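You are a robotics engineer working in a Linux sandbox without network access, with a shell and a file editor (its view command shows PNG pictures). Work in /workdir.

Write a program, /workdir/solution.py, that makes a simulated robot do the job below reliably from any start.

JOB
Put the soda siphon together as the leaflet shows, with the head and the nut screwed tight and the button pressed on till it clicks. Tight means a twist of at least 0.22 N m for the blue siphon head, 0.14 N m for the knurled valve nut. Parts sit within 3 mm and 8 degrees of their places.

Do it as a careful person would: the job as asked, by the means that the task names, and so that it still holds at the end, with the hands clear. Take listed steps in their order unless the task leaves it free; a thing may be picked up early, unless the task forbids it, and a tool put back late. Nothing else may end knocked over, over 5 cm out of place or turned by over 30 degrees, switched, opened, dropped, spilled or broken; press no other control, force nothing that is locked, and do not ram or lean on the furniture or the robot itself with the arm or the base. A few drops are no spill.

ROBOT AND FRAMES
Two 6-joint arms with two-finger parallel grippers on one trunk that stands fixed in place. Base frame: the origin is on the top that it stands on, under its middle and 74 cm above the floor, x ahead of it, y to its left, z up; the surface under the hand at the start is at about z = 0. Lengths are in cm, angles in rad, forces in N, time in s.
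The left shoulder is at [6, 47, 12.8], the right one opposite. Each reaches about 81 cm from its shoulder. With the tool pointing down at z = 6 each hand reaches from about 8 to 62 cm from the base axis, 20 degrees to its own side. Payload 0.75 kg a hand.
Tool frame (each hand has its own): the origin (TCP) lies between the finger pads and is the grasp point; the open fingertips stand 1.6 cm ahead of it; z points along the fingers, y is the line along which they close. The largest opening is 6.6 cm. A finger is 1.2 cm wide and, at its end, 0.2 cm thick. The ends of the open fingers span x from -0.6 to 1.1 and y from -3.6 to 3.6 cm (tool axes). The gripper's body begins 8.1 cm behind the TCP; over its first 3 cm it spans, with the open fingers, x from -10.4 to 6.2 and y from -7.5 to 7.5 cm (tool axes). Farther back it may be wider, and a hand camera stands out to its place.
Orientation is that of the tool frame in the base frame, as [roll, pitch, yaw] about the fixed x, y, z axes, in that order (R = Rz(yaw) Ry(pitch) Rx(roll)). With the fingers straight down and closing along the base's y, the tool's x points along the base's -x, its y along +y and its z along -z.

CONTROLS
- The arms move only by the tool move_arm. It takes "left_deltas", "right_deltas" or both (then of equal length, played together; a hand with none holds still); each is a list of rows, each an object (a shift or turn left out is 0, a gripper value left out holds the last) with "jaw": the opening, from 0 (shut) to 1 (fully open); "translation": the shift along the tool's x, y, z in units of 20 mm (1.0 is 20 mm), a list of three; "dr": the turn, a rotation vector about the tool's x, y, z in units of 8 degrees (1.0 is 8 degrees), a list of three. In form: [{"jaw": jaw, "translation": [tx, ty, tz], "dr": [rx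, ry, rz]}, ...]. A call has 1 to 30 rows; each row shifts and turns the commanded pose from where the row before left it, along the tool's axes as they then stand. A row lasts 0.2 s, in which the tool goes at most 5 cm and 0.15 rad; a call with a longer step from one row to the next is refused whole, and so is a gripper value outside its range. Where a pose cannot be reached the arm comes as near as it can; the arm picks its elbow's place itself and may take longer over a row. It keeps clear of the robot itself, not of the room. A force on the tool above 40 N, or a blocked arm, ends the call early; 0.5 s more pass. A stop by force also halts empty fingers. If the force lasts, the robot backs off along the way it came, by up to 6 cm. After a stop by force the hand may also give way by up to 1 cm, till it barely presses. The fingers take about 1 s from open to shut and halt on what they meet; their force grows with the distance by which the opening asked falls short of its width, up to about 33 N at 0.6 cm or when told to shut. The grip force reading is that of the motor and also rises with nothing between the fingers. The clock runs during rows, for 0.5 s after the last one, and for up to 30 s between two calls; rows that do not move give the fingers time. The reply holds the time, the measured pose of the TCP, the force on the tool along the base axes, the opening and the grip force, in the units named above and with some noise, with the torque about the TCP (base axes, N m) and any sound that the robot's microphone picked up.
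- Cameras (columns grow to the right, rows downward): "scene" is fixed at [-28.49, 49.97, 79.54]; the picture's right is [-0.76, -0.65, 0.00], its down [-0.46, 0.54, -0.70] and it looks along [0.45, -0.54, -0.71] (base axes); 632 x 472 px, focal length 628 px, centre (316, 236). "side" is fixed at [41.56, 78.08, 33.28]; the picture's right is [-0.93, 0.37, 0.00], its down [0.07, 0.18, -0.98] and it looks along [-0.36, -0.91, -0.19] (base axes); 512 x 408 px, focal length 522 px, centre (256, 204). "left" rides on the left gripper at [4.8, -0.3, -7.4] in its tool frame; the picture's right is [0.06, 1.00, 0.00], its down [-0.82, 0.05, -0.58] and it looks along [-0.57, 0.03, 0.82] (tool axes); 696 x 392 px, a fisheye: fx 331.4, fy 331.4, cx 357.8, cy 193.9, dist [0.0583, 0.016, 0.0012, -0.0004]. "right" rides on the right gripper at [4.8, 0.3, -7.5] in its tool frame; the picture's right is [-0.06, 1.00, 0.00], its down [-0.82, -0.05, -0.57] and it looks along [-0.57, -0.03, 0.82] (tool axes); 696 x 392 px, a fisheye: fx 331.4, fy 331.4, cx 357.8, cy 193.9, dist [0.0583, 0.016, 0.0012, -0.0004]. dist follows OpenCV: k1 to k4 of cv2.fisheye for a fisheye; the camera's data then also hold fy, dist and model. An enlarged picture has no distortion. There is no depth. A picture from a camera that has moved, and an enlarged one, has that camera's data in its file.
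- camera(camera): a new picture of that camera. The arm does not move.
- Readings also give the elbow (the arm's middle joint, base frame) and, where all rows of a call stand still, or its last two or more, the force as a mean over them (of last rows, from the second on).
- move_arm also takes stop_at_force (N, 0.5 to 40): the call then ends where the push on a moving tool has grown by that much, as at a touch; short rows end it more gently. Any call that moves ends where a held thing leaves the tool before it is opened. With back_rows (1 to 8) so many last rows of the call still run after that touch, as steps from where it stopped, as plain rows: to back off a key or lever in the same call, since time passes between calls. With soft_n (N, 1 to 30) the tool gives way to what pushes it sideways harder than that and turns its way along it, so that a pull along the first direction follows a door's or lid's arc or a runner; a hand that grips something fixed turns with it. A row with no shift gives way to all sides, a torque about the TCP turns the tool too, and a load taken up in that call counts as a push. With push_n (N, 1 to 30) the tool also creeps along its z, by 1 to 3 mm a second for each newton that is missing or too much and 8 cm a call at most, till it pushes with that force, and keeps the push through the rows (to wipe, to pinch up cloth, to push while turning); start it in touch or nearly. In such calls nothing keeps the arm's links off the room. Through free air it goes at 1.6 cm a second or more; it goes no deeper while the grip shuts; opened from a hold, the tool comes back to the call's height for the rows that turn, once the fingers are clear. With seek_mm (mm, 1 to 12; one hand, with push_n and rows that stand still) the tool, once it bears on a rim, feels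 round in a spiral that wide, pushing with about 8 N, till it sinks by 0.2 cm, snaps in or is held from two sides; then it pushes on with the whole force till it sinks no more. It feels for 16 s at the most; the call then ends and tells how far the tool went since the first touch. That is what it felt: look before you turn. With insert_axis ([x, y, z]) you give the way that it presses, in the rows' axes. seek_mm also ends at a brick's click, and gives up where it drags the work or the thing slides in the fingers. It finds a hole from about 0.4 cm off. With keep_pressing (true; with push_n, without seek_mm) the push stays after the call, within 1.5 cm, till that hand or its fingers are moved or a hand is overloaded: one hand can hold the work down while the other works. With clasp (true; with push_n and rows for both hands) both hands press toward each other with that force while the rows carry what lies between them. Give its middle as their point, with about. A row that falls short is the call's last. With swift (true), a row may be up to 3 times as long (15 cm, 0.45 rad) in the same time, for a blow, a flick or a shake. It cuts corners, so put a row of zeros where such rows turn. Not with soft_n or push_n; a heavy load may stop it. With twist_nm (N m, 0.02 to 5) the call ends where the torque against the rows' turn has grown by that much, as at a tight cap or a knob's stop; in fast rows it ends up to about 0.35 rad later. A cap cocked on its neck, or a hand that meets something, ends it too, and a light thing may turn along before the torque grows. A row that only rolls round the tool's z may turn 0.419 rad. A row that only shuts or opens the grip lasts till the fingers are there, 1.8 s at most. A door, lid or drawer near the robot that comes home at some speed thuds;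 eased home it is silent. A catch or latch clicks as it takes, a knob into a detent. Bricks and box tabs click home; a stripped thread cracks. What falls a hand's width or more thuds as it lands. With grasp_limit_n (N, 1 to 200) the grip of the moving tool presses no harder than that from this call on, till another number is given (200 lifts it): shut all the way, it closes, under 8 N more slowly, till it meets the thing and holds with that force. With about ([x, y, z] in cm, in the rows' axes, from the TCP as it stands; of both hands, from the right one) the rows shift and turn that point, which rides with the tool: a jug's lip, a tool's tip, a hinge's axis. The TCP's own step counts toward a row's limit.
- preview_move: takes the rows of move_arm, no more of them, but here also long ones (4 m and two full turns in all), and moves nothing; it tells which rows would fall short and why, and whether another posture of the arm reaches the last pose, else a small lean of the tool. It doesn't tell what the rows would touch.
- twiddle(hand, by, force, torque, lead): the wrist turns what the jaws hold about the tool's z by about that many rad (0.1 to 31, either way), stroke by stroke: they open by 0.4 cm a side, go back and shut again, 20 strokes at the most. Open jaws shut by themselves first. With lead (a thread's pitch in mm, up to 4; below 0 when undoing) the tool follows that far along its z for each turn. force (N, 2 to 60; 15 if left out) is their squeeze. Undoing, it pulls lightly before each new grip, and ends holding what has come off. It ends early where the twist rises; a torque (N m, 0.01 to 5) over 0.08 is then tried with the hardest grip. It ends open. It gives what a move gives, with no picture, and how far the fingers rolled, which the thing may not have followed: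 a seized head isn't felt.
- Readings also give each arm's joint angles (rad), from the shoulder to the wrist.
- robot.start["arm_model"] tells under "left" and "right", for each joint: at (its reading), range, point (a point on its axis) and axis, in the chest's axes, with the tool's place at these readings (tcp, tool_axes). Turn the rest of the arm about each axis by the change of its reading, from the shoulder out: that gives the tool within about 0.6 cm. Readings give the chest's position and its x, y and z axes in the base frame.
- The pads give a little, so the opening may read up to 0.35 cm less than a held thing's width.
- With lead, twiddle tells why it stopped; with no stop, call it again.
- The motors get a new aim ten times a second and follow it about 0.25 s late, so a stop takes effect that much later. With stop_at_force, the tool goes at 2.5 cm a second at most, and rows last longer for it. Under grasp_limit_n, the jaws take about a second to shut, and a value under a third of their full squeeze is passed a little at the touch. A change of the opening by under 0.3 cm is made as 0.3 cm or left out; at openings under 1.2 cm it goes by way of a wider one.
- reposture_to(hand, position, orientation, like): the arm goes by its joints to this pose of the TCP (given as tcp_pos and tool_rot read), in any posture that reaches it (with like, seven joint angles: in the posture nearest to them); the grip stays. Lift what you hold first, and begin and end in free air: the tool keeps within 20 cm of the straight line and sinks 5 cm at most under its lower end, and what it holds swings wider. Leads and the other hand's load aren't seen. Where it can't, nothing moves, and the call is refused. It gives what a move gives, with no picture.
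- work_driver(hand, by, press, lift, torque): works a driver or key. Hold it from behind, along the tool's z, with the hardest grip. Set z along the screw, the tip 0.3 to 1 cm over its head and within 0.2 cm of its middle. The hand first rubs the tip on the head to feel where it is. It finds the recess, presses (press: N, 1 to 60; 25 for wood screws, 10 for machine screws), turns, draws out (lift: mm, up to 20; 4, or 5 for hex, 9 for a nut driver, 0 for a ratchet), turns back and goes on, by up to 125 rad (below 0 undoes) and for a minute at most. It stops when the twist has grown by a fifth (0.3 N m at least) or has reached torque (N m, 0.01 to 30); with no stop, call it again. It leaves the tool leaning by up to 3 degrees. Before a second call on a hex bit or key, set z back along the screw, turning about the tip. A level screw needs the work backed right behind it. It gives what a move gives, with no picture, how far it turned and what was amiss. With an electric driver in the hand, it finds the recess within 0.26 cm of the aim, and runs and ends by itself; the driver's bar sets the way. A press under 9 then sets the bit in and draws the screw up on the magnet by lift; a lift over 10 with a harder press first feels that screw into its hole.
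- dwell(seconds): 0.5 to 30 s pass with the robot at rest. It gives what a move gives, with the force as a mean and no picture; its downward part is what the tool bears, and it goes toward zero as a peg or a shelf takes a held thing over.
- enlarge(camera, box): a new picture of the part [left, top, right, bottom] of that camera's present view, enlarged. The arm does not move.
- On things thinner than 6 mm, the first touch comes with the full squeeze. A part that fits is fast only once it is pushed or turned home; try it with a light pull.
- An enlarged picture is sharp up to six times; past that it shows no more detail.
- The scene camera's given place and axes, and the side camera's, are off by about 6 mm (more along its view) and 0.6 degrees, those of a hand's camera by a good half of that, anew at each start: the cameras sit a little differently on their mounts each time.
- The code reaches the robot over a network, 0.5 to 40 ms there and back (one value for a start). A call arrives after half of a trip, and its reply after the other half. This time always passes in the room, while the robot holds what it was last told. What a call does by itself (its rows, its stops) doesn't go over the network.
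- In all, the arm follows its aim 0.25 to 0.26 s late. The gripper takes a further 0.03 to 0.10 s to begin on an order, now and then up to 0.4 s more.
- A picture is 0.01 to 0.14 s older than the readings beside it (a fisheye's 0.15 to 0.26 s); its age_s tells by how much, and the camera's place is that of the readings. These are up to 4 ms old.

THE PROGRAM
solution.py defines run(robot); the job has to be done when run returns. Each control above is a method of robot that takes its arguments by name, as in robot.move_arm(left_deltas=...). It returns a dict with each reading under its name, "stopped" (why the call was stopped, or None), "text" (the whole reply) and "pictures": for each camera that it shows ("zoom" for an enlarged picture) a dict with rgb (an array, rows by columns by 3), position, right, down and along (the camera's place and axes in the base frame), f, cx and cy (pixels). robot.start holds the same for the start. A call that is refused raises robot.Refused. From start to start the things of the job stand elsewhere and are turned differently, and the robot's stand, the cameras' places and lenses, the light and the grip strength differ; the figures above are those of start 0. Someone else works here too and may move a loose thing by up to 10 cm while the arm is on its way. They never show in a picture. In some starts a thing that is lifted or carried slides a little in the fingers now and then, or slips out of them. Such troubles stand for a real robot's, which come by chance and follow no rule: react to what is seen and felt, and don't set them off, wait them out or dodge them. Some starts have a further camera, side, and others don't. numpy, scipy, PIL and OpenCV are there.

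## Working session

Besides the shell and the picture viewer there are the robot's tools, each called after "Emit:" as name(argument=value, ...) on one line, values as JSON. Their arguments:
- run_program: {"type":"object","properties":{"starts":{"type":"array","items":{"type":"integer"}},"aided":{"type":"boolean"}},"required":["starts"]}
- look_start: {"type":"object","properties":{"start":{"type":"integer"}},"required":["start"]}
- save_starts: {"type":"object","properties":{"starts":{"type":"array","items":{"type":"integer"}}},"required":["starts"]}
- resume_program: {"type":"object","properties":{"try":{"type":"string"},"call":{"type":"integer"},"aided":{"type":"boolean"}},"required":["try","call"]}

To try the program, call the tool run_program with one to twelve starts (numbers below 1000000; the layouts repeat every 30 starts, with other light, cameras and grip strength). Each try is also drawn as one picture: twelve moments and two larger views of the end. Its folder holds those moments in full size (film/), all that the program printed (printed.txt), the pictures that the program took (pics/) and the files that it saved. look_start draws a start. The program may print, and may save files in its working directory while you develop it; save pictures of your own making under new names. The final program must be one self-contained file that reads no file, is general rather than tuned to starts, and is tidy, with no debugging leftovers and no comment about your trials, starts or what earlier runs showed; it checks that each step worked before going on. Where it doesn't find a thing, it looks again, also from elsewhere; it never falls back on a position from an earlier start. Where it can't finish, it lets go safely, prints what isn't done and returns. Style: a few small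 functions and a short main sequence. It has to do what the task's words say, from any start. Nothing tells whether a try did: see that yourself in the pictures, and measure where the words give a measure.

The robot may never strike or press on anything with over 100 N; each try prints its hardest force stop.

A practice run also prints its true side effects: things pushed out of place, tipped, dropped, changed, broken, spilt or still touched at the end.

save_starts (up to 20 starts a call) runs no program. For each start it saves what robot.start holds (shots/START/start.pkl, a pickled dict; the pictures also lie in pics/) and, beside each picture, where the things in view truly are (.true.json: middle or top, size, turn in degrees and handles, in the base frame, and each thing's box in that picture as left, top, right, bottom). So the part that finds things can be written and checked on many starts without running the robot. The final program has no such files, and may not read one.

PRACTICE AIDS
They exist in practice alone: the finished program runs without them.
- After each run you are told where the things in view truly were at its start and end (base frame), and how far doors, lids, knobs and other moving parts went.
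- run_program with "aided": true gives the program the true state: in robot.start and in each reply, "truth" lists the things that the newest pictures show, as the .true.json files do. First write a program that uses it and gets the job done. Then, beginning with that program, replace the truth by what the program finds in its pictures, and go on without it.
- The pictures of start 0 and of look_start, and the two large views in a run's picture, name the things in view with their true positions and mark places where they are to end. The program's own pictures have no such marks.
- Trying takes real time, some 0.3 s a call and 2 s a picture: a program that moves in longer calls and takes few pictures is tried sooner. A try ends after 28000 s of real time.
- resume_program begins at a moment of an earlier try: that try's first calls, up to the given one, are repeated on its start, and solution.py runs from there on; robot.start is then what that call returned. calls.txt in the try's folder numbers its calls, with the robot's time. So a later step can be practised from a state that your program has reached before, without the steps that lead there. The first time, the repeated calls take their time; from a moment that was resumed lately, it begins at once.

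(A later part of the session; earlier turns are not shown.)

View /workdir/v/a.jpg

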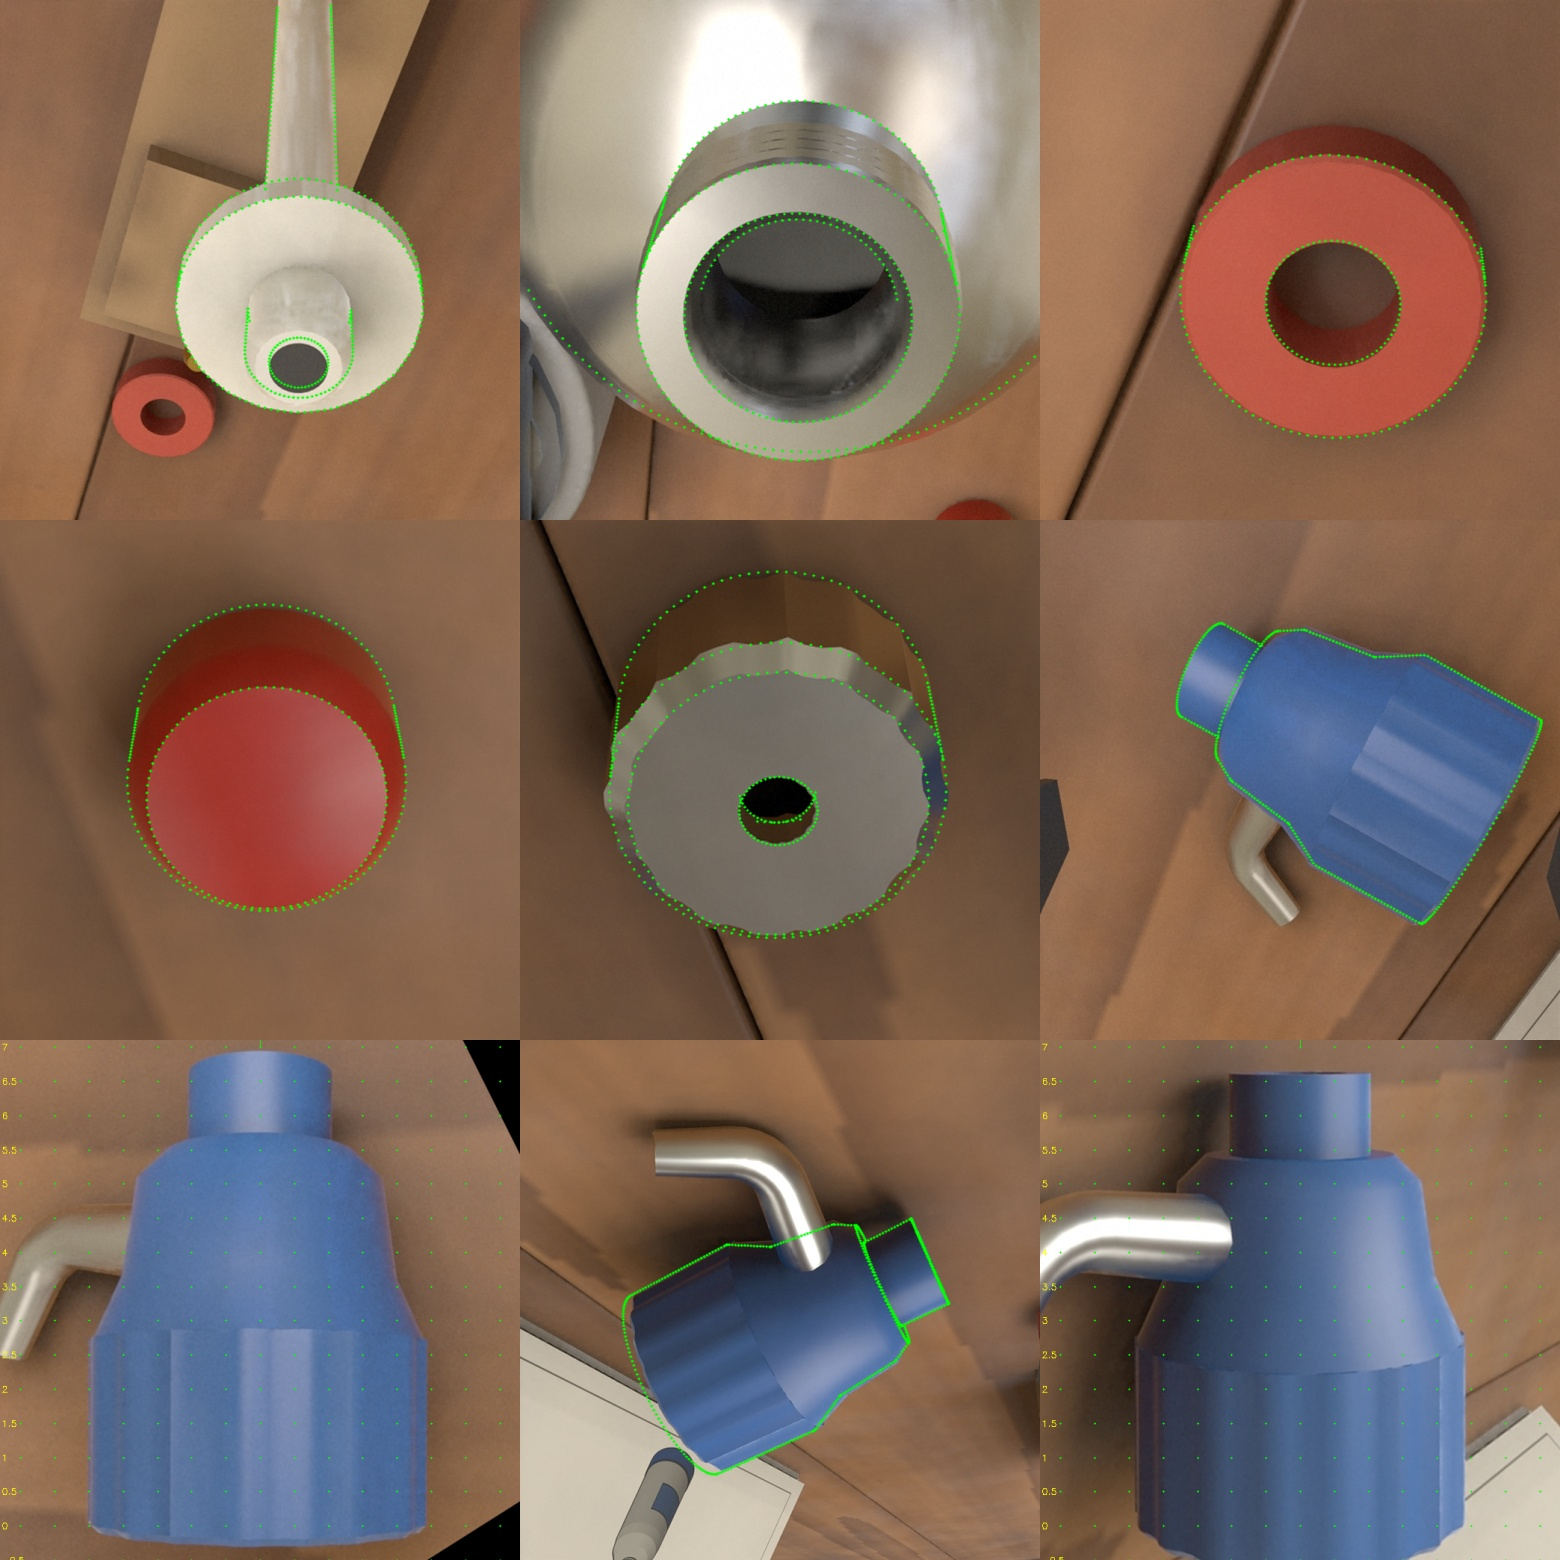

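```bash
cd /workdir; ls; cat src/01_kinematics.py src/02_arm.py
```

```text
__pycache__
b.sh
ba.py
design.py
dev
fitk.py
fitl.py
mont.py
off.py
pics
prof.py
runs
shots
solution.py
src
start0
t1.py
t2.py
t3.py
t4.py
t5.py
v
"""Assembles a soda siphon: dip tube, seal, head, valve pin, nut and button, in the leaflet's order.

Lengths are in cm, angles in rad, forces in N. Poses are (position, rotation matrix) in the base frame.
"""
import itertools

import cv2
import numpy as np
from scipy import ndimage
from scipy.spatial.transform import Rotation

UP = np.array([0.0, 0.0, 1.0])


class Trouble(Exception):
    """A step did not work out."""


# ---------------------------------------------------------------- kinematics

SHOULDER = {"left": np.array([6.0, 47.0, 12.8]), "right": np.array([6.0, -47.0, 12.8])}
HANDED = {"left": -1, "right": 1}
JOINT_LOW = np.array([-2.96, -1.75, 0.3, -2.96, -1.75, -2.96])
JOINT_HIGH = np.array([2.96, 1.17, 2.9, 2.96, 2.16, 2.96])


def turn(vector):
    return cv2.Rodrigues(np.asarray(vector, float))[0]


def turn_vector(R):
    return Rotation.from_matrix(R).as_rotvec()


def about_y(angle):
    c, s = np.cos(angle), np.sin(angle)
    return np.array([[c, 0, s], [0, 1, 0], [-s, 0, c]])


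def about_z(angle):
    c, s = np.cos(angle), np.sin(angle)
    return np.array([[c, -s, 0], [s, c, 0], [0, 0, 1]])


def unit(v):
    return v / np.linalg.norm(v, axis=-1, keepdims=True)


def wrap(angle):
    return (angle + np.pi) % (2 * np.pi) - np.pi


def bearing(v):
    return np.arctan2(v[1], v[0])


def at_height(p, z):
    return np.array([p[0], p[1], z])


def apart(a, b):
    """The distance as seen from above."""
    return np.hypot(a[0] - b[0], a[1] - b[1])


def pointing(heading, lean=0.0):
    """Fingers down, the camera looking toward `heading`; `lean` tips the fingers that way too."""
    return about_z(heading) @ about_y(np.pi - lean)


def chain(side, q):
    """The tool's pose, and a point on and the direction of each joint's axis."""
    s, shoulder = HANDED[side], SHOULDER[side]
    waist = about_z(s * q[0])
    elbow = shoulder + waist @ about_y(q[1]) @ [6.0, 0.0, 30.0]
    forearm = waist @ about_y(q[1] + q[2])
    wrist = elbow + 30.0 * forearm[:, 2]
    rolled = forearm @ about_z(s * q[3])
    R = rolled @ about_y(q[4]) @ about_z(s * q[5])
    points = np.array([shoulder, shoulder, elbow, wrist, wrist, wrist])
    axes = np.array([s * UP, waist[:, 1], waist[:, 1], s * forearm[:, 2], rolled[:, 1], s * R[:, 2]])
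    return wrist + 20.0 * R[:, 2], R, points, axes


def forward(side, q):
    return chain(side, q)[:2]


def jacobian(side, q, point=None):
    """The shift of a point on the tool (the TCP if left out) and the tool's turn, for each joint."""
    p, _, points, axes = chain(side, q)
    return np.hstack([np.cross(axes, (p if point is None else point) - points), axes]).T


def inverse(side, p, R, near=None):
    """The joint angles for a pose, with the wrist as in `near`; None where the arm is too short."""
    s, upper, crook = HANDED[side], np.hypot(6.0, 30.0), np.arctan2(6.0, 30.0)
    w = p - 20.0 * R[:, 2] - SHOULDER[side]
    cosine = (w @ w - upper ** 2 - 900.0) / (60.0 * upper)
    if abs(cosine) > 1:
        return None
    bend = np.arccos(cosine)
    lift = np.arctan2(np.hypot(w[0], w[1]), w[2]) - np.arctan2(30 * np.sin(bend), upper + 30 * cosine) - crook
    M = (about_z(bearing(w)) @ about_y(lift + bend + crook)).T @ R
    q = np.array([s * bearing(w), lift, bend + crook, s * np.arctan2(M[1, 2], M[0, 2]),
                  np.arccos(np.clip(M[2, 2], -1, 1)), s * np.arctan2(M[2, 1], -M[2, 0])])
    if abs(wrap(q[3] - (0.0 if near is None else near[3]))) > np.pi / 2:
        q[3:] = wrap(q[3] + np.pi), -q[4], wrap(q[5] + np.pi)
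    return q


def within_limits(q, margin=0.0):
    return q is not None and bool(np.all(q > JOINT_LOW + margin) and np.all(q < JOINT_HIGH - margin))


def gravity_torque(side, q):
    _, R, points, axes = chain(side, q)
    weights = [(7.85, (points[1] + points[2]) / 2, 1), (7.85, (points[2] + points[3]) / 2, 2),
               (8.8, points[3] + R @ [-1.0, 0.0, 8.0], 5)]
    torque = np.zeros(6)
    for weight, centre, last in weights:
        arms = np.cross(centre - points[:last + 1], -UP)
        torque[:last + 1] += weight * np.sum(arms * axes[:last + 1], axis=1) / 100
    return torque


def eased(steps):
    """Fractions of a move, row by row, that start and end slowly; `steps` rows would do at full speed."""
    n = int(np.ceil(steps)) + (3 if steps > 1 else 1)
    speed = np.minimum(np.minimum(np.arange(1, n + 1) / 2, np.arange(n, 0, -1) / 3), 1.0)
    return np.cumsum(speed) / speed.sum()


# ---------------------------------------------------------------- the arms

OPEN = 6.6
STIFFNESS = np.array([43.0, 265.0, 227.0, 10.0, 37.0, 10.4])  # of the joints, N m / rad


class Arm:
    """One arm. Joint angles and poses are the true ones: the readings plus the calibrated offsets."""

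    def __init__(self, robot, side):
        self.robot, self.side = robot, side
        self.offsets = np.zeros(6)
        self.mount = np.zeros(6)  # the camera's shift and turn on its mount, tool axes
        self.way = np.zeros(6)  # which way each joint last went
        self.load = 0.0  # the weight in the hand
        self.note(robot.start)
        self.goal = self.q
        self.aim = self.q  # what the motors are told
        self.reposture(self.aim)

    def note(self, reply):
        self.reply = reply
        R = Rotation.from_euler("xyz", reply[self.side + "_tool_rot"]).as_matrix()
        near = np.delete(reply[self.side + "_joint angles"], 2)
        self.read = inverse(self.side, np.array(reply[self.side + "_tcp_pos"]), R, near)
        if self.read is None or np.abs(self.read - near).max() > 0.02:
            self.read = near
        self.opening = reply[self.side + "_opening"]

    @property
    def q(self):
        return self.read + self.offsets

    @property
    def pose(self):
        return forward(self.side, self.q)

    def recalibrate(self, offsets, mount):
        self.aim, self.goal = self.aim + offsets - self.offsets, self.goal + offsets - self.offsets
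        self.offsets, self.mount = offsets, mount

    def lag(self, q):
        """How far the aim has to lie beyond a joint's goal: against sag, and against friction each way."""
        g = gravity_torque(self.side, q)
        carried = jacobian(self.side, q)[2] * self.load / 100 / STIFFNESS
        sag = np.array([0, -2.8 * g[1] - 2, -7, 0, -6 * g[4], 0]) / 1000 + carried
        return sag, np.array([3.5, 9.5 + abs(g[1]), 8.5, 3, 5, 3.5]) / 1000

    def reposture(self, aim):
        """Tells the motors an absolute aim, which makes it known again after a stop."""
        p, R = forward(self.side, aim - self.offsets)
        self.note(self.robot.reposture_to(
            hand=self.side, position=p.tolist(), orientation=Rotation.from_matrix(R).as_euler("xyz").tolist(),
            like=np.insert(aim - self.offsets, 2, 0.0).tolist()))
        self.aim = aim

    def rows(self, aims):
        """The rows of move_arm that lead through these aims."""
        rows, (p0, R0) = [], forward(self.side, self.aim - self.offsets)
        for aim in aims:
            p1, R1 = forward(self.side, aim - self.offsets)
            rows.append({"translation": (R0.T @ (p1 - p0) / 2).tolist(),
                         "dr": (np.degrees(turn_vector(R0.T @ R1)) / 8).tolist()})
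            p0, R0 = p1, R1
        return rows

    def send(self, aims, width=None, **options):
        """Moves through the aims; returns why the robot stopped short, if it did."""
        for first in range(0, len(aims), 30):
            part = aims[first:first + 30]
            rows = self.rows(part)
            if width is not None:
                rows[0]["jaw"] = float(np.clip(width / OPEN, 0, 1))
            self.note(self.robot.move_arm(**{self.side + "_deltas": rows}, **options))
            self.aim = part[-1]
            if self.reply["stopped"]:
                self.aim = self.goal = self.q
                return self.reply["stopped"]
        return None

    def follow(self, path, width=None, **options):
        """Goes along a path of joint angles, leading each joint by its lag."""
        aims, turned_at = [], self.q
        for q in path:
            ahead = q - turned_at
            self.way = np.where(np.abs(ahead) > 0.0015, np.sign(ahead), self.way)
            turned_at = np.where(ahead * self.way > 0, q, turned_at)
            sag, friction = self.lag(q)
            aims.append(q + sag + self.way * friction)
        self.goal = path[-1]
        return self.send(aims, width, **options)

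    def swing_path(self, start, end, pace=1.0):
        reach = np.linalg.norm(forward(self.side, end)[0] - forward(self.side, start)[0])
        change = np.abs(end - start)
        steps = max(reach / 2.5, (change[0] + abs(sum((end - start)[[1, 2, 4]])) + change[3] + change[5]) / 0.115,
                    change[:3].max() / 0.055) / pace
        return [start + (end - start) * f for f in eased(steps)]

    def line_path(self, start, p, R, speed=8.0):
        """A straight way for the tool, at `speed` cm/s; None if the joints don't allow it."""
        p0, R0 = forward(self.side, start)
        swivel = turn_vector(R0.T @ R)
        path = [start]
        for f in eased(max(np.linalg.norm(p - p0) / (0.2 * speed), np.linalg.norm(swivel) / 0.1)):
            q = inverse(self.side, p0 + (p - p0) * f, R0 @ turn(swivel * f), path[-1])
            if not within_limits(q, -0.03) or np.abs(q - path[-1]).max() > 0.5:
                return None
            path.append(q)
        return path[1:]

    def line(self, p, R=None, speed=8.0, width=None, **options):
        path = self.line_path(self.goal, p, forward(self.side, self.goal)[1] if R is None else R, speed)
        if path is None:
            raise Trouble(f"the {self.side} arm can't reach {np.round(p, 1)}")
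        return self.follow(path, width, **options)

    def settle(self, tolerance=0.04, tries=6):
        """Nudges the joints that friction has left off their goal, till the tool is within the tolerance."""
        for _ in range(tries):
            miss = self.goal - self.q
            twist = jacobian(self.side, self.q) @ miss
            if np.linalg.norm(twist[:3]) < tolerance and np.linalg.norm(twist[3:]) < max(0.012, tolerance / 10):
                break
            sag, friction = self.lag(self.goal)
            now, off = self.aim - self.q, np.abs(miss) > 0.0009
            edge = sag + 0.8 * np.sign(miss) * friction
            lead = np.where(miss > 0, np.maximum(now, edge), np.minimum(now, edge))
            aim = np.where(off, self.goal + np.clip(lead, sag - 3 * friction, sag + 3 * friction), self.aim)
            self.way = np.where(off, np.sign(miss), self.way)
            self.send([(self.aim + aim) / 2, aim])
        return np.linalg.norm(forward(self.side, self.goal)[0] - self.pose[0])

    def jaws(self, width, limit=200):
        """Opens or shuts the fingers to a width, waits for them, and returns the opening."""
        self.send([self.aim] * 4, width, grasp_limit_n=limit)
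        return self.opening

    def look(self):
        self.wide = View(self.robot.camera(camera=self.side)["pictures"][self.side], self)
        return self.wide

    def zoom(self, point, span):
        """An enlarged picture that shows a ball `span` wide round a point; None if that is out of view."""
        lens = self.wide
        lens.read = self.read
        lens.place(self.offsets, self.mount)
        (u, v), (height, width) = lens.project(point), lens.rgb.shape[:2]
        if not (0 < u < width and 0 < v < height):
            return None
        half = np.clip(lens.focal[0] * span / 2 / np.linalg.norm(point - lens.c), height / 12, height / 2)
        u, v = np.clip(u, half, width - half), np.clip(v, half, height - half)
        box = [int(np.ceil(u - half)), int(np.ceil(v - half)), int(u + half), int(v + half)]
        return View(self.robot.enlarge(camera=self.side, box=box)["pictures"]["zoom"], self)
```

```bash
cd /workdir; cat src/03_view.py src/04_calibrate.py src/05_shapes.py
```

```text
# ---------------------------------------------------------------- pictures

class View:
    """A picture and the true pose of its camera."""

    def __init__(self, picture, arm=None):
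        self.picture, self.arm, self.rgb = picture, arm, np.asarray(picture["rgb"])
        self.fisheye = picture.get("model") == "fisheye"
        self.focal = np.array([picture["f"], picture.get("fy", picture["f"])])
        self.middle = np.array([picture["cx"], picture["cy"]])
        u, _, vt = np.linalg.svd(np.array([picture["right"], picture["down"], picture["along"]]).T)
        self.c, self.R = np.array(picture["position"], float), u @ vt
        if arm is not None:
            self.read = arm.read
            p, R = forward(arm.side, arm.read)
            self.on_tool = R.T @ (self.c - p), R.T @ self.R
            self.place(arm.offsets, arm.mount)

    def place(self, offsets, mount):
        self.q = self.read + offsets
        self.tool = p, R = forward(self.arm.side, self.q)
        self.c, self.R = p + R @ (self.on_tool[0] + mount[:3]), R @ turn(mount[3:]) @ self.on_tool[1]

    def stretch(self, angle):
        k, a2 = self.picture["dist"], angle * angle
        return 1 + a2 * (k[0] + a2 * (k[1] + a2 * (k[2] + a2 * k[3])))

    def project(self, points):
        X = (np.asarray(points) - self.c) @ self.R
        if self.fisheye:
            radius = np.hypot(X[..., 0], X[..., 1]) + 1e-9
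            angle = np.minimum(np.arctan2(radius, X[..., 2]), 1.6)
            scale = angle * self.stretch(angle) / radius
        else:
            scale = 1 / np.maximum(X[..., 2], 1e-3)
        return self.middle + self.focal * X[..., :2] * scale[..., None]

    def rays(self, pixels):
        xy = (np.asarray(pixels, float) - self.middle) / self.focal
        radius = np.linalg.norm(xy, axis=-1, keepdims=True) + 1e-9
        angle = np.arctan(radius)
        if self.fisheye:
            for _ in range(8):
                angle = radius / self.stretch(angle)
        return np.concatenate([xy / radius * np.sin(angle), np.cos(angle)], axis=-1) @ self.R.T

    def ground(self, pixels, z=0.0):
        """Where the rays through these pixels meet the level z."""
        rays = self.rays(pixels)
        return self.c + rays * (z - self.c[2]) / rays[..., 2:]

    def sample(self, image, points):
        """The image's values at a grid of points in space; 0 outside the picture."""
        uv = self.project(points).astype(np.float32)
        return cv2.remap(image, uv[..., 0], uv[..., 1], cv2.INTER_LINEAR)


class Plan:
    """A grid over the table, as seen from above."""

    def __init__(self, cell, low=(-14.0, -48.0), high=(52.0, 48.0)):
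        self.cell, self.low = cell, np.array(low)
        self.x, self.y = np.meshgrid(np.arange(low[0], high[0], cell), np.arange(low[1], high[1], cell))

    def level(self, z):
        return np.stack([self.x, self.y, np.full_like(self.x, z)], axis=-1)

    def points(self, cells, z=0.0):
        xy = self.low + np.asarray(cells, float) * self.cell
        return np.concatenate([xy, np.full_like(xy[..., :1], z)], axis=-1)


# ---------------------------------------------------------------- calibration

SURVEY = np.array([[1.26, -0.07, 1.58, -0.38, 1.20, -2.38], [1.26, 0.19, 1.29, -0.23, 1.48, -1.82],
                   [1.01, -0.18, 1.74, -0.10, 1.79, -0.40], [1.31, 0.22, 0.98, 0.19, 1.82, -0.08],
                   [1.18, -0.17, 1.61, 0.56, 1.21, 1.08], [1.07, 0.26, 1.18, 0.48, 1.68, 1.65],
                   [1.31, 0.40, 0.91, -0.02, 1.94, 2.00], [0.92, 0.35, 1.11, 0.48, 2.04, 2.36]])
PARK = np.array([0.3, -0.25, 1.55, 0.0, 1.75, 0.0])


def chroma(rgb):
    """Colour without brightness: how red against green, and how yellow against blue."""
    logs = np.log(rgb.astype(np.float32) + 8)
    return np.stack([logs[..., 0] - logs[..., 1], logs[..., 1] - logs[..., 2]], axis=-1)


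def grain_marks(view, plan):
    """Distinct spots in the table's grain: their rays in the camera's axes, and what they look like."""
    table = plan.level(0.0)
    rgb = view.sample(view.rgb, table)
    tint = chroma(cv2.GaussianBlur(rgb, (0, 0), 1.5))
    wood = (tint[..., 0] > 0.22) & (tint[..., 0] < 0.8) & (tint[..., 1] > 0.15)
    wood &= np.linalg.norm(table - view.c, axis=-1) < 2 * view.c[2]
    wood = cv2.erode(cv2.morphologyEx(wood.astype(np.uint8), cv2.MORPH_CLOSE, np.ones((5, 5))), np.ones((11, 11)))
    shade = np.log(rgb.sum(axis=-1, dtype=np.float32) + 10)
    shade = cv2.GaussianBlur(shade, (0, 0), 1.0) - cv2.GaussianBlur(shade, (0, 0), 10)
    marks, looks = cv2.SIFT_create(2500, contrastThreshold=0.01).detectAndCompute(
        np.clip(128 + 700 * shade, 0, 255).astype(np.uint8), wood)
    spots = plan.points(np.reshape([m.pt for m in marks], (-1, 2)))
    return spots, (spots - view.c) @ view.R, looks


def grain_matches(views, slack):
    """For each two views, the rays to the spots that both show no farther than `slack` apart."""
    plan = Plan(0.12)
    marks = [grain_marks(view, plan) for view in views]
    matches = []
    for (i, a), (j, b) in itertools.combinations(enumerate(marks), 2):
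        if min(len(a[0]), len(b[0])) < 10:
            continue
        near = np.linalg.norm(a[0][:, None] - b[0][None], axis=-1) < max(slack, 2.0)
        pairs = [(m[0].queryIdx, m[0].trainIdx)
                 for m in cv2.BFMatcher().knnMatch(a[2], b[2], k=2, mask=near.astype(np.uint8))
                 if len(m) == 2 and m[0].distance < min(0.75 * m[1].distance, 280)]
        if len(pairs) < 10:
            continue
        ia, ib = np.array(pairs).T
        agree = cv2.estimateAffine2D(np.float32(a[0][ia, :2]), np.float32(b[0][ib, :2]), ransacReprojThreshold=0.25)[1]
        keep = (agree[:, 0] > 0) & (np.linalg.norm(a[0][ia] - b[0][ib], axis=1) < slack)
        if keep.sum() >= 10:
            matches.append((i, j, a[1][ia[keep]], b[1][ib[keep]]))
    return matches


def ground_hits(view, rays):
    """Where rays meet the table, and how that shifts with the joint offsets and the camera's mount."""
    ways = rays @ view.R.T
    reach = ways * (-view.c[2] / ways[:, 2:])
    R = view.tool[1]
    motions = np.hstack([jacobian(view.arm.side, view.q, view.c), np.kron(np.eye(2), R)]).T
    shifts = motions[None, :, :3] + np.cross(motions[None, :, 3:], reach[:, None])
    shifts -= ways[:, None] * (shifts[..., 2:] / ways[:, None, 2:])
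    return (view.c + reach)[:, :2], shifts[..., :2].transpose(0, 2, 1)


def calibrate(arms, views):
    """Finds the joint offsets and camera mounts under which all views agree on the table's grain."""
    spread = np.r_[np.tile([0.04] * 6 + [0.4] * 3 + [0.007] * 3, 2), [0.0007] * 6 * len(views)]
    columns = [np.r_[12 * arms.index(v.arm) + np.arange(12), 24 + 6 * k + np.arange(6)] for k, v in enumerate(views)]
    x = np.zeros(len(spread))
    for slack, scales in ((9.0, (3, 2, 1, 0.5, 0.3, 0.2, 0.1)), (0.5, (0.1, 0.07, 0.07))):
        matches = grain_matches(views, slack)
        for scale in scales:
            H, g, misses = np.diag(spread ** -2), -x / spread ** 2, []
            for i, j, rays_i, rays_j in matches:
                (a, da), (b, db) = ground_hits(views[i], rays_i), ground_hits(views[j], rays_j)
                J = np.zeros((len(a), 2, len(x)))
                J[:, :, columns[i]] += np.dstack([da, da[..., :6]])
                J[:, :, columns[j]] -= np.dstack([db, db[..., :6]])
                misses.append(np.linalg.norm(a - b, axis=1))
                weight = np.repeat(min(1, 30 / len(a)) / 0.08 ** 2 / (1 + (misses[-1] / scale) ** 2) ** 1.5, 2)
                J = J.reshape(-1, len(x))
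                H, g = H + J.T @ (J * weight[:, None]), g - J.T @ (weight * (a - b).ravel())
            x = x + np.linalg.solve(H, g)
            for view, c in zip(views, columns):
                view.place(x[c[:6]] + x[c[12:]], x[c[6:12]])
    if len(matches) < len(views) or np.median(np.concatenate(misses)) > 0.15:
        raise Trouble("the views of the table don't agree")
    for k, arm in enumerate(arms):
        arm.recalibrate(x[12 * k:12 * k + 6], x[12 * k + 6:12 * k + 12])
    return len(matches), np.median(np.concatenate(misses))


# ---------------------------------------------------------------- the parts' shapes, and fitting them to pictures

class Shape:
    """A round part. `outline` runs round its section as (radius, height), up the outside and down the
    inside; a third item marks a corner that shows as a line."""

    CELL = 0.02

    def __init__(self, outline):
        self.corners = np.array([c[:2] for c in outline], float)
        self.crease = np.array([len(c) > 2 for c in outline])
        self.sides = np.roll(self.corners, -1, axis=0) - self.corners
        self.normals = unit(self.sides[:, ::-1] * [1, -1])
        self.radius, self.height = self.corners.max(axis=0)
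        section = np.zeros((int(self.height / self.CELL) + 5, int(self.radius / self.CELL) + 5), np.uint8)
        corners = self.corners / self.CELL + [0, 2] - [10, 0] * (self.corners[:, :1] == 0)
        cv2.fillPoly(section, [np.round(corners).astype(np.int32)], 1)
        self.section = cv2.erode(section, np.ones((5, 5))) > 0

    def holds(self, radius, height):
        rows, columns = self.section.shape
        return self.section[np.clip(height / self.CELL + 2.5, 0, rows - 1).astype(int),
                            np.clip(radius / self.CELL + 0.5, 0, columns - 1).astype(int)]

    def edges(self, eye, spacing):
        """Points on the rims and outlines seen from `eye`, and the edges' directions there."""
        points, ways, azimuth, reach = [], [], bearing(eye), np.hypot(eye[0], eye[1]) + 1e-9
        for k, (r, z) in enumerate(self.corners):
            a = np.linspace(-np.pi, np.pi, int(2 * np.pi * np.sqrt(r) / spacing), endpoint=False)
            faces = [nr * (reach * np.cos(a) - r) + nz * (eye[2] - z) > 0 for nr, nz in self.normals[[k - 1, k]]]
            a = a[(faces[0] != faces[1]) | (faces[0] & self.crease[k])] + azimuth
            points.append(np.c_[r * np.cos(a), r * np.sin(a), np.full(len(a), z)])
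            ways.append(np.c_[-np.sin(a), np.cos(a), np.zeros(len(a))])
            (nr, nz), (dr, dz) = self.normals[k], self.sides[k]
            cosine = (r - nz * (eye[2] - z) / nr) / reach if nr > 0.05 else 2
            if abs(cosine) < 1:
                n = int(min(np.hypot(dr, dz), 1.5 * np.sqrt(np.hypot(dr, dz))) / spacing)
                f = (np.arange(n)[:, None] + 0.5) / max(n, 1)
                for a in azimuth + np.arccos(cosine) * np.array([-1, 1]):
                    way = np.array([dr * np.cos(a), dr * np.sin(a), dz])
                    points.append([r * np.cos(a), r * np.sin(a), z] + f * way)
                    ways.append(np.tile(unit(way), (n, 1)))
        return np.vstack(points), np.vstack(ways)


LINE = True
SHAPES = {
    "bottle": Shape([(0, 0), (4.8, 0, LINE), (4.8, 1.7, LINE), (4.65, 1.8), (4.65, 11.6), (4.4, 13.0), (3.6, 14.2),
                     (1.76, 15.3, LINE), (1.76, 17.5, LINE), (1.24, 17.5, LINE), (1.1, 17.3), (1.1, 15.0), (0, 15.0)]),
    "tube": Shape([(0, 0), (0.5, 0, LINE), (0.5, 14.85), (1.05, 15.6), (1.05, 16.05), (1.46, 16.05, LINE),
                   (1.46, 16.5, LINE), (0.61, 16.5), (0.61, 17.4), (0.46, 17.6), (0.33, 17.6, LINE), (0, 17.6)]),
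    "seal": Shape([(0.66, 0, LINE), (1.5, 0, LINE), (1.5, 0.9, LINE), (0.66, 0.9, LINE)]),
    "head": Shape([(1.95, 0, LINE), (2.4, 0, LINE), (2.4, 2.6), (1.9, 3.5), (1.7, 5.0), (1.45, 5.45, LINE),
                   (1.03, 5.45, LINE), (1.03, 6.6, LINE), (0.72, 6.6, LINE), (0.6, 6.45), (0.6, 4.6), (0, 4.6),
                   (0, 2.8), (1.85, 2.8)]),
    "pin": Shape([(0, 0), (0.45, 0), (0.56, 0.12), (0.56, 1.95, LINE), (0.3, 1.95), (0.3, 4.5), (0.2, 4.7, LINE),
                  (0, 4.7)]),
    "nut": Shape([(1.15, 0, LINE), (1.56, 0, LINE), (1.56, 1.5, LINE), (1.38, 1.7, LINE), (0.36, 1.7, LINE),
                  (0.36, 1.3), (1.1, 1.3)]),
    "button": Shape([(0.4, 0, LINE), (1.3, 0, LINE), (1.3, 1.3), (1.1, 1.62, LINE), (0, 1.65), (0, 1.0), (0.3, 1.0)]),
}


class Part:
    """A part's place: the middle of its underside, and the way its axis points."""

    def __init__(self, name, p, axis=UP):
        self.name, self.shape, self.p, self.axis = name, SHAPES[name], np.array(p, float), unit(np.array(axis, float))
        self.quality = 0.0

    def at(self, height):
        return self.p + height * self.axis

    @property
    def middle(self):
        return self.at(self.shape.height / 2)

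    @property
    def top(self):
        return self.at(self.shape.height)

    @property
    def tilt(self):
        return np.arccos(np.clip(self.axis[2], -1, 1))

    def moved(self, R, shift):
        return Part(self.name, R @ self.p + shift, R @ self.axis)

    def holds(self, points):
        offset = points - self.p
        height = offset @ self.axis
        return self.shape.holds(np.sqrt(np.maximum(np.sum(offset ** 2, axis=-1) - height ** 2, 0)), height)

    def edges(self, view, blockers):
        """The part's edges that the view can show: points and their directions."""
        across = unit(np.cross(self.axis, [0.3, 0.5, 0.1]))
        R = np.array([across, np.cross(self.axis, across), self.axis]).T
        points, ways = self.shape.edges((view.c - self.p) @ R, 0.07)
        points, ways = self.p + points @ R.T, ways @ R.T
        uv = view.project(points)
        shown = np.all((uv > 6) & (uv < np.array(view.rgb.shape[1::-1]) - 7), axis=1) & (points[:, 2] > -0.2)
        points, ways = points[shown], ways[shown]
        sight = points[:, None] + unit(view.c - points)[:, None] * np.geomspace(0.06, 9, 70)[:, None]
        hidden = np.any([thing.holds(sight).any(axis=1) for thing in (self, *blockers)], axis=0)
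        return points[~hidden], ways[~hidden]


class Fingers:
    """The room that an arm's fingers take up, a little on the large side."""

    def __init__(self, arm):
        (self.p, self.R), self.opening = arm.pose, arm.opening

    def holds(self, points):
        x, y, z = np.moveaxis((points - self.p) @ self.R, -1, 0)
        back, out = 1.75 - z, np.abs(y) - self.opening / 2
        return (back > 0) & (out > -0.1) & (out < 0.4 + 0.45 * back) & (np.abs(x - 0.25) < 0.75 + 0.2 * back)


def gradients(view):
    if not hasattr(view, "slopes"):
        image = cv2.GaussianBlur(np.log(view.rgb.astype(np.float32) + 25), (0, 0), 1.3)
        view.slopes = [cv2.Sobel(image, cv2.CV_32F, *d, ksize=3, scale=1 / 8) for d in ((1, 0), (0, 1))]
        view.faint = max(3.0 * np.median(np.linalg.norm(view.slopes[0], axis=-1)), 0.004)
    return view.slopes


def edge_maps(view, blur):
    """For eight directions, how clearly an edge faces that way at each pixel (half size)."""
    gx, gy = gradients(view)
    if not hasattr(view, "maps"):
        view.maps = []
        for a in np.arange(8) * np.pi / 8:
            along = np.linalg.norm(gx * np.float32(np.cos(a)) + gy * np.float32(np.sin(a)), axis=-1)
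            across = np.linalg.norm(gy * np.float32(np.cos(a)) - gx * np.float32(np.sin(a)), axis=-1)
            power = np.maximum(along - 1.5 * across - 0.5 * view.faint, 0)
            view.maps.append(cv2.resize(power / (power + 2 * view.faint), None, fx=0.5, fy=0.5,
                                        interpolation=cv2.INTER_AREA))
    return np.array([cv2.GaussianBlur(m, (0, 0), blur) - cv2.GaussianBlur(m, (0, 0), 3 * blur + 2) * 0.7
                     for m in view.maps])


def edge_motion(view, part, pivot, freedom, blockers):
    """The edges' pixels and normals, and how the pixels move with each freedom."""
    points, ways = part.edges(view, blockers)
    uv = view.project(points)
    normals = unit(view.project(points + 0.01 * ways) - uv)[:, ::-1] * [1, -1]
    moves = freedom[:, None, :3] + np.cross(freedom[:, None, 3:], points - pivot)
    return uv, normals, (view.project(points + 0.001 * moves) - uv) / 0.001


def nearest_edges(view, uv, normals, reach):
    """How far along each normal the clearest edge lies, and whether there is one."""
    steps = np.arange(-reach - 1, reach + 2)
    line = (uv[:, None] + normals[:, None] * steps[:, None]).astype(np.float32)
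    gx, gy = (cv2.remap(g, line[..., 0], line[..., 1], cv2.INTER_LINEAR) for g in gradients(view))
    nx, ny = normals.T[:, :, None, None]
    power, across = np.linalg.norm(gx * nx + gy * ny, axis=-1), np.linalg.norm(gx * ny - gy * nx, axis=-1)
    before, here, after = power[:, :-2], power[:, 1:-1], power[:, 2:]
    peaks = (here >= before) & (here > after) & (here > view.faint) & (here > 1.5 * across[:, 1:-1])
    best = np.argmax(peaks * np.sqrt(here) * np.exp(-0.5 * (steps[1:-1] / (0.7 * reach)) ** 2), axis=1)
    pick = np.arange(len(uv)), best
    bend = np.minimum(before[pick] - 2 * here[pick] + after[pick], -1e-6)
    return steps[best + 1] + np.clip((before[pick] - after[pick]) / (2 * bend), -0.5, 0.5), peaks[pick]


def loose(shift, tilt=0.0, R=np.eye(3)):
    """Freedoms for `fit`: how far a part may lie off along, and be turned about, each axis of R."""
    spread = np.r_[np.broadcast_to(shift, 3), np.broadcast_to(tilt, 3)]
    return (np.kron(np.eye(2), R.T) * spread[:, None])[spread > 0]


def fit(view, guess, freedom, blockers=(), pivot=None):
    """Moves a part within its freedoms till its edges lie on the picture's; `quality` is the share that do."""
    pivot = guess.middle if pivot is None else pivot

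    def placed(x):
        motion = x @ freedom
        R = turn(motion[3:])
        return guess.moved(R, pivot - R @ pivot + motion[:3]), pivot + motion[:3]

    def polish(x):
        for reach in (8, 5, 4, 4):
            uv, normals, motion = edge_motion(view, *placed(x), freedom, blockers)
            if len(uv) < 20:
                return 0.0, 0.0, x
            miss, found = nearest_edges(view, uv, normals, reach)
            J, step = np.einsum("knc,nc->nk", motion, normals), np.zeros(len(x))
            for _ in range(4):
                weight = 0.15 * found / (1 + ((miss - J @ step) / (0.3 * reach)) ** 2) ** 2
                step = np.linalg.solve(J.T @ (J * weight[:, None]) + np.eye(len(x)), J.T @ (weight * miss) - x)
            x = x + step
        hits = found * np.exp(-0.5 * ((miss - J @ step) / 2.2) ** 2)
        return hits.mean() - 0.006 * x @ x, hits.mean(), x

    uv, normals, motion = edge_motion(view, guess, pivot, freedom, blockers)
    if len(uv) < 20:
        return placed(np.zeros(len(freedom)))[0]
    every = slice(None, None, len(uv) // 200 + 1)
    uv, motion, facing = uv[every], motion[:, every], np.round(bearing(normals[every].T) / np.pi * 8).astype(int) % 8
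    pixels = np.einsum("knc,lnc->kl", motion, motion) / len(uv)
    random = np.random.default_rng(0)
    trials = np.vstack([np.zeros(len(freedom)), 1.3 * random.standard_normal((4000, len(freedom)))])
    for blur in (3.0, 1.5, 0.8):
        maps = edge_maps(view, blur)
        at = np.round((uv + np.tensordot(trials, motion, 1) - 0.5) / 2).astype(int)
        score = maps[facing, np.clip(at[..., 1], 0, maps.shape[1] - 1), np.clip(at[..., 0], 0, maps.shape[2] - 1)]
        score = score.mean(axis=1) / maps.std() - 0.03 * np.sum(trials ** 2, axis=1)
        best = []
        for x in trials[np.argsort(-score)[:400]]:
            if all((x - b) @ pixels @ (x - b) > 30 for b in best) and len(best) < 4 * blur + 1:
                best.append(x)
        scatter = np.linalg.cholesky(np.linalg.inv(pixels / (2 * blur) ** 2 + 2 * np.eye(len(freedom))))
        trials = np.vstack([best] + [b + random.standard_normal((3000 // len(best), len(b))) @ scatter.T for b in best])
    _, quality, x = max((polish(x) for x in best[:3]), key=lambda result: result[0])
    part = placed(x)[0]
    part.quality = quality
    return part
```

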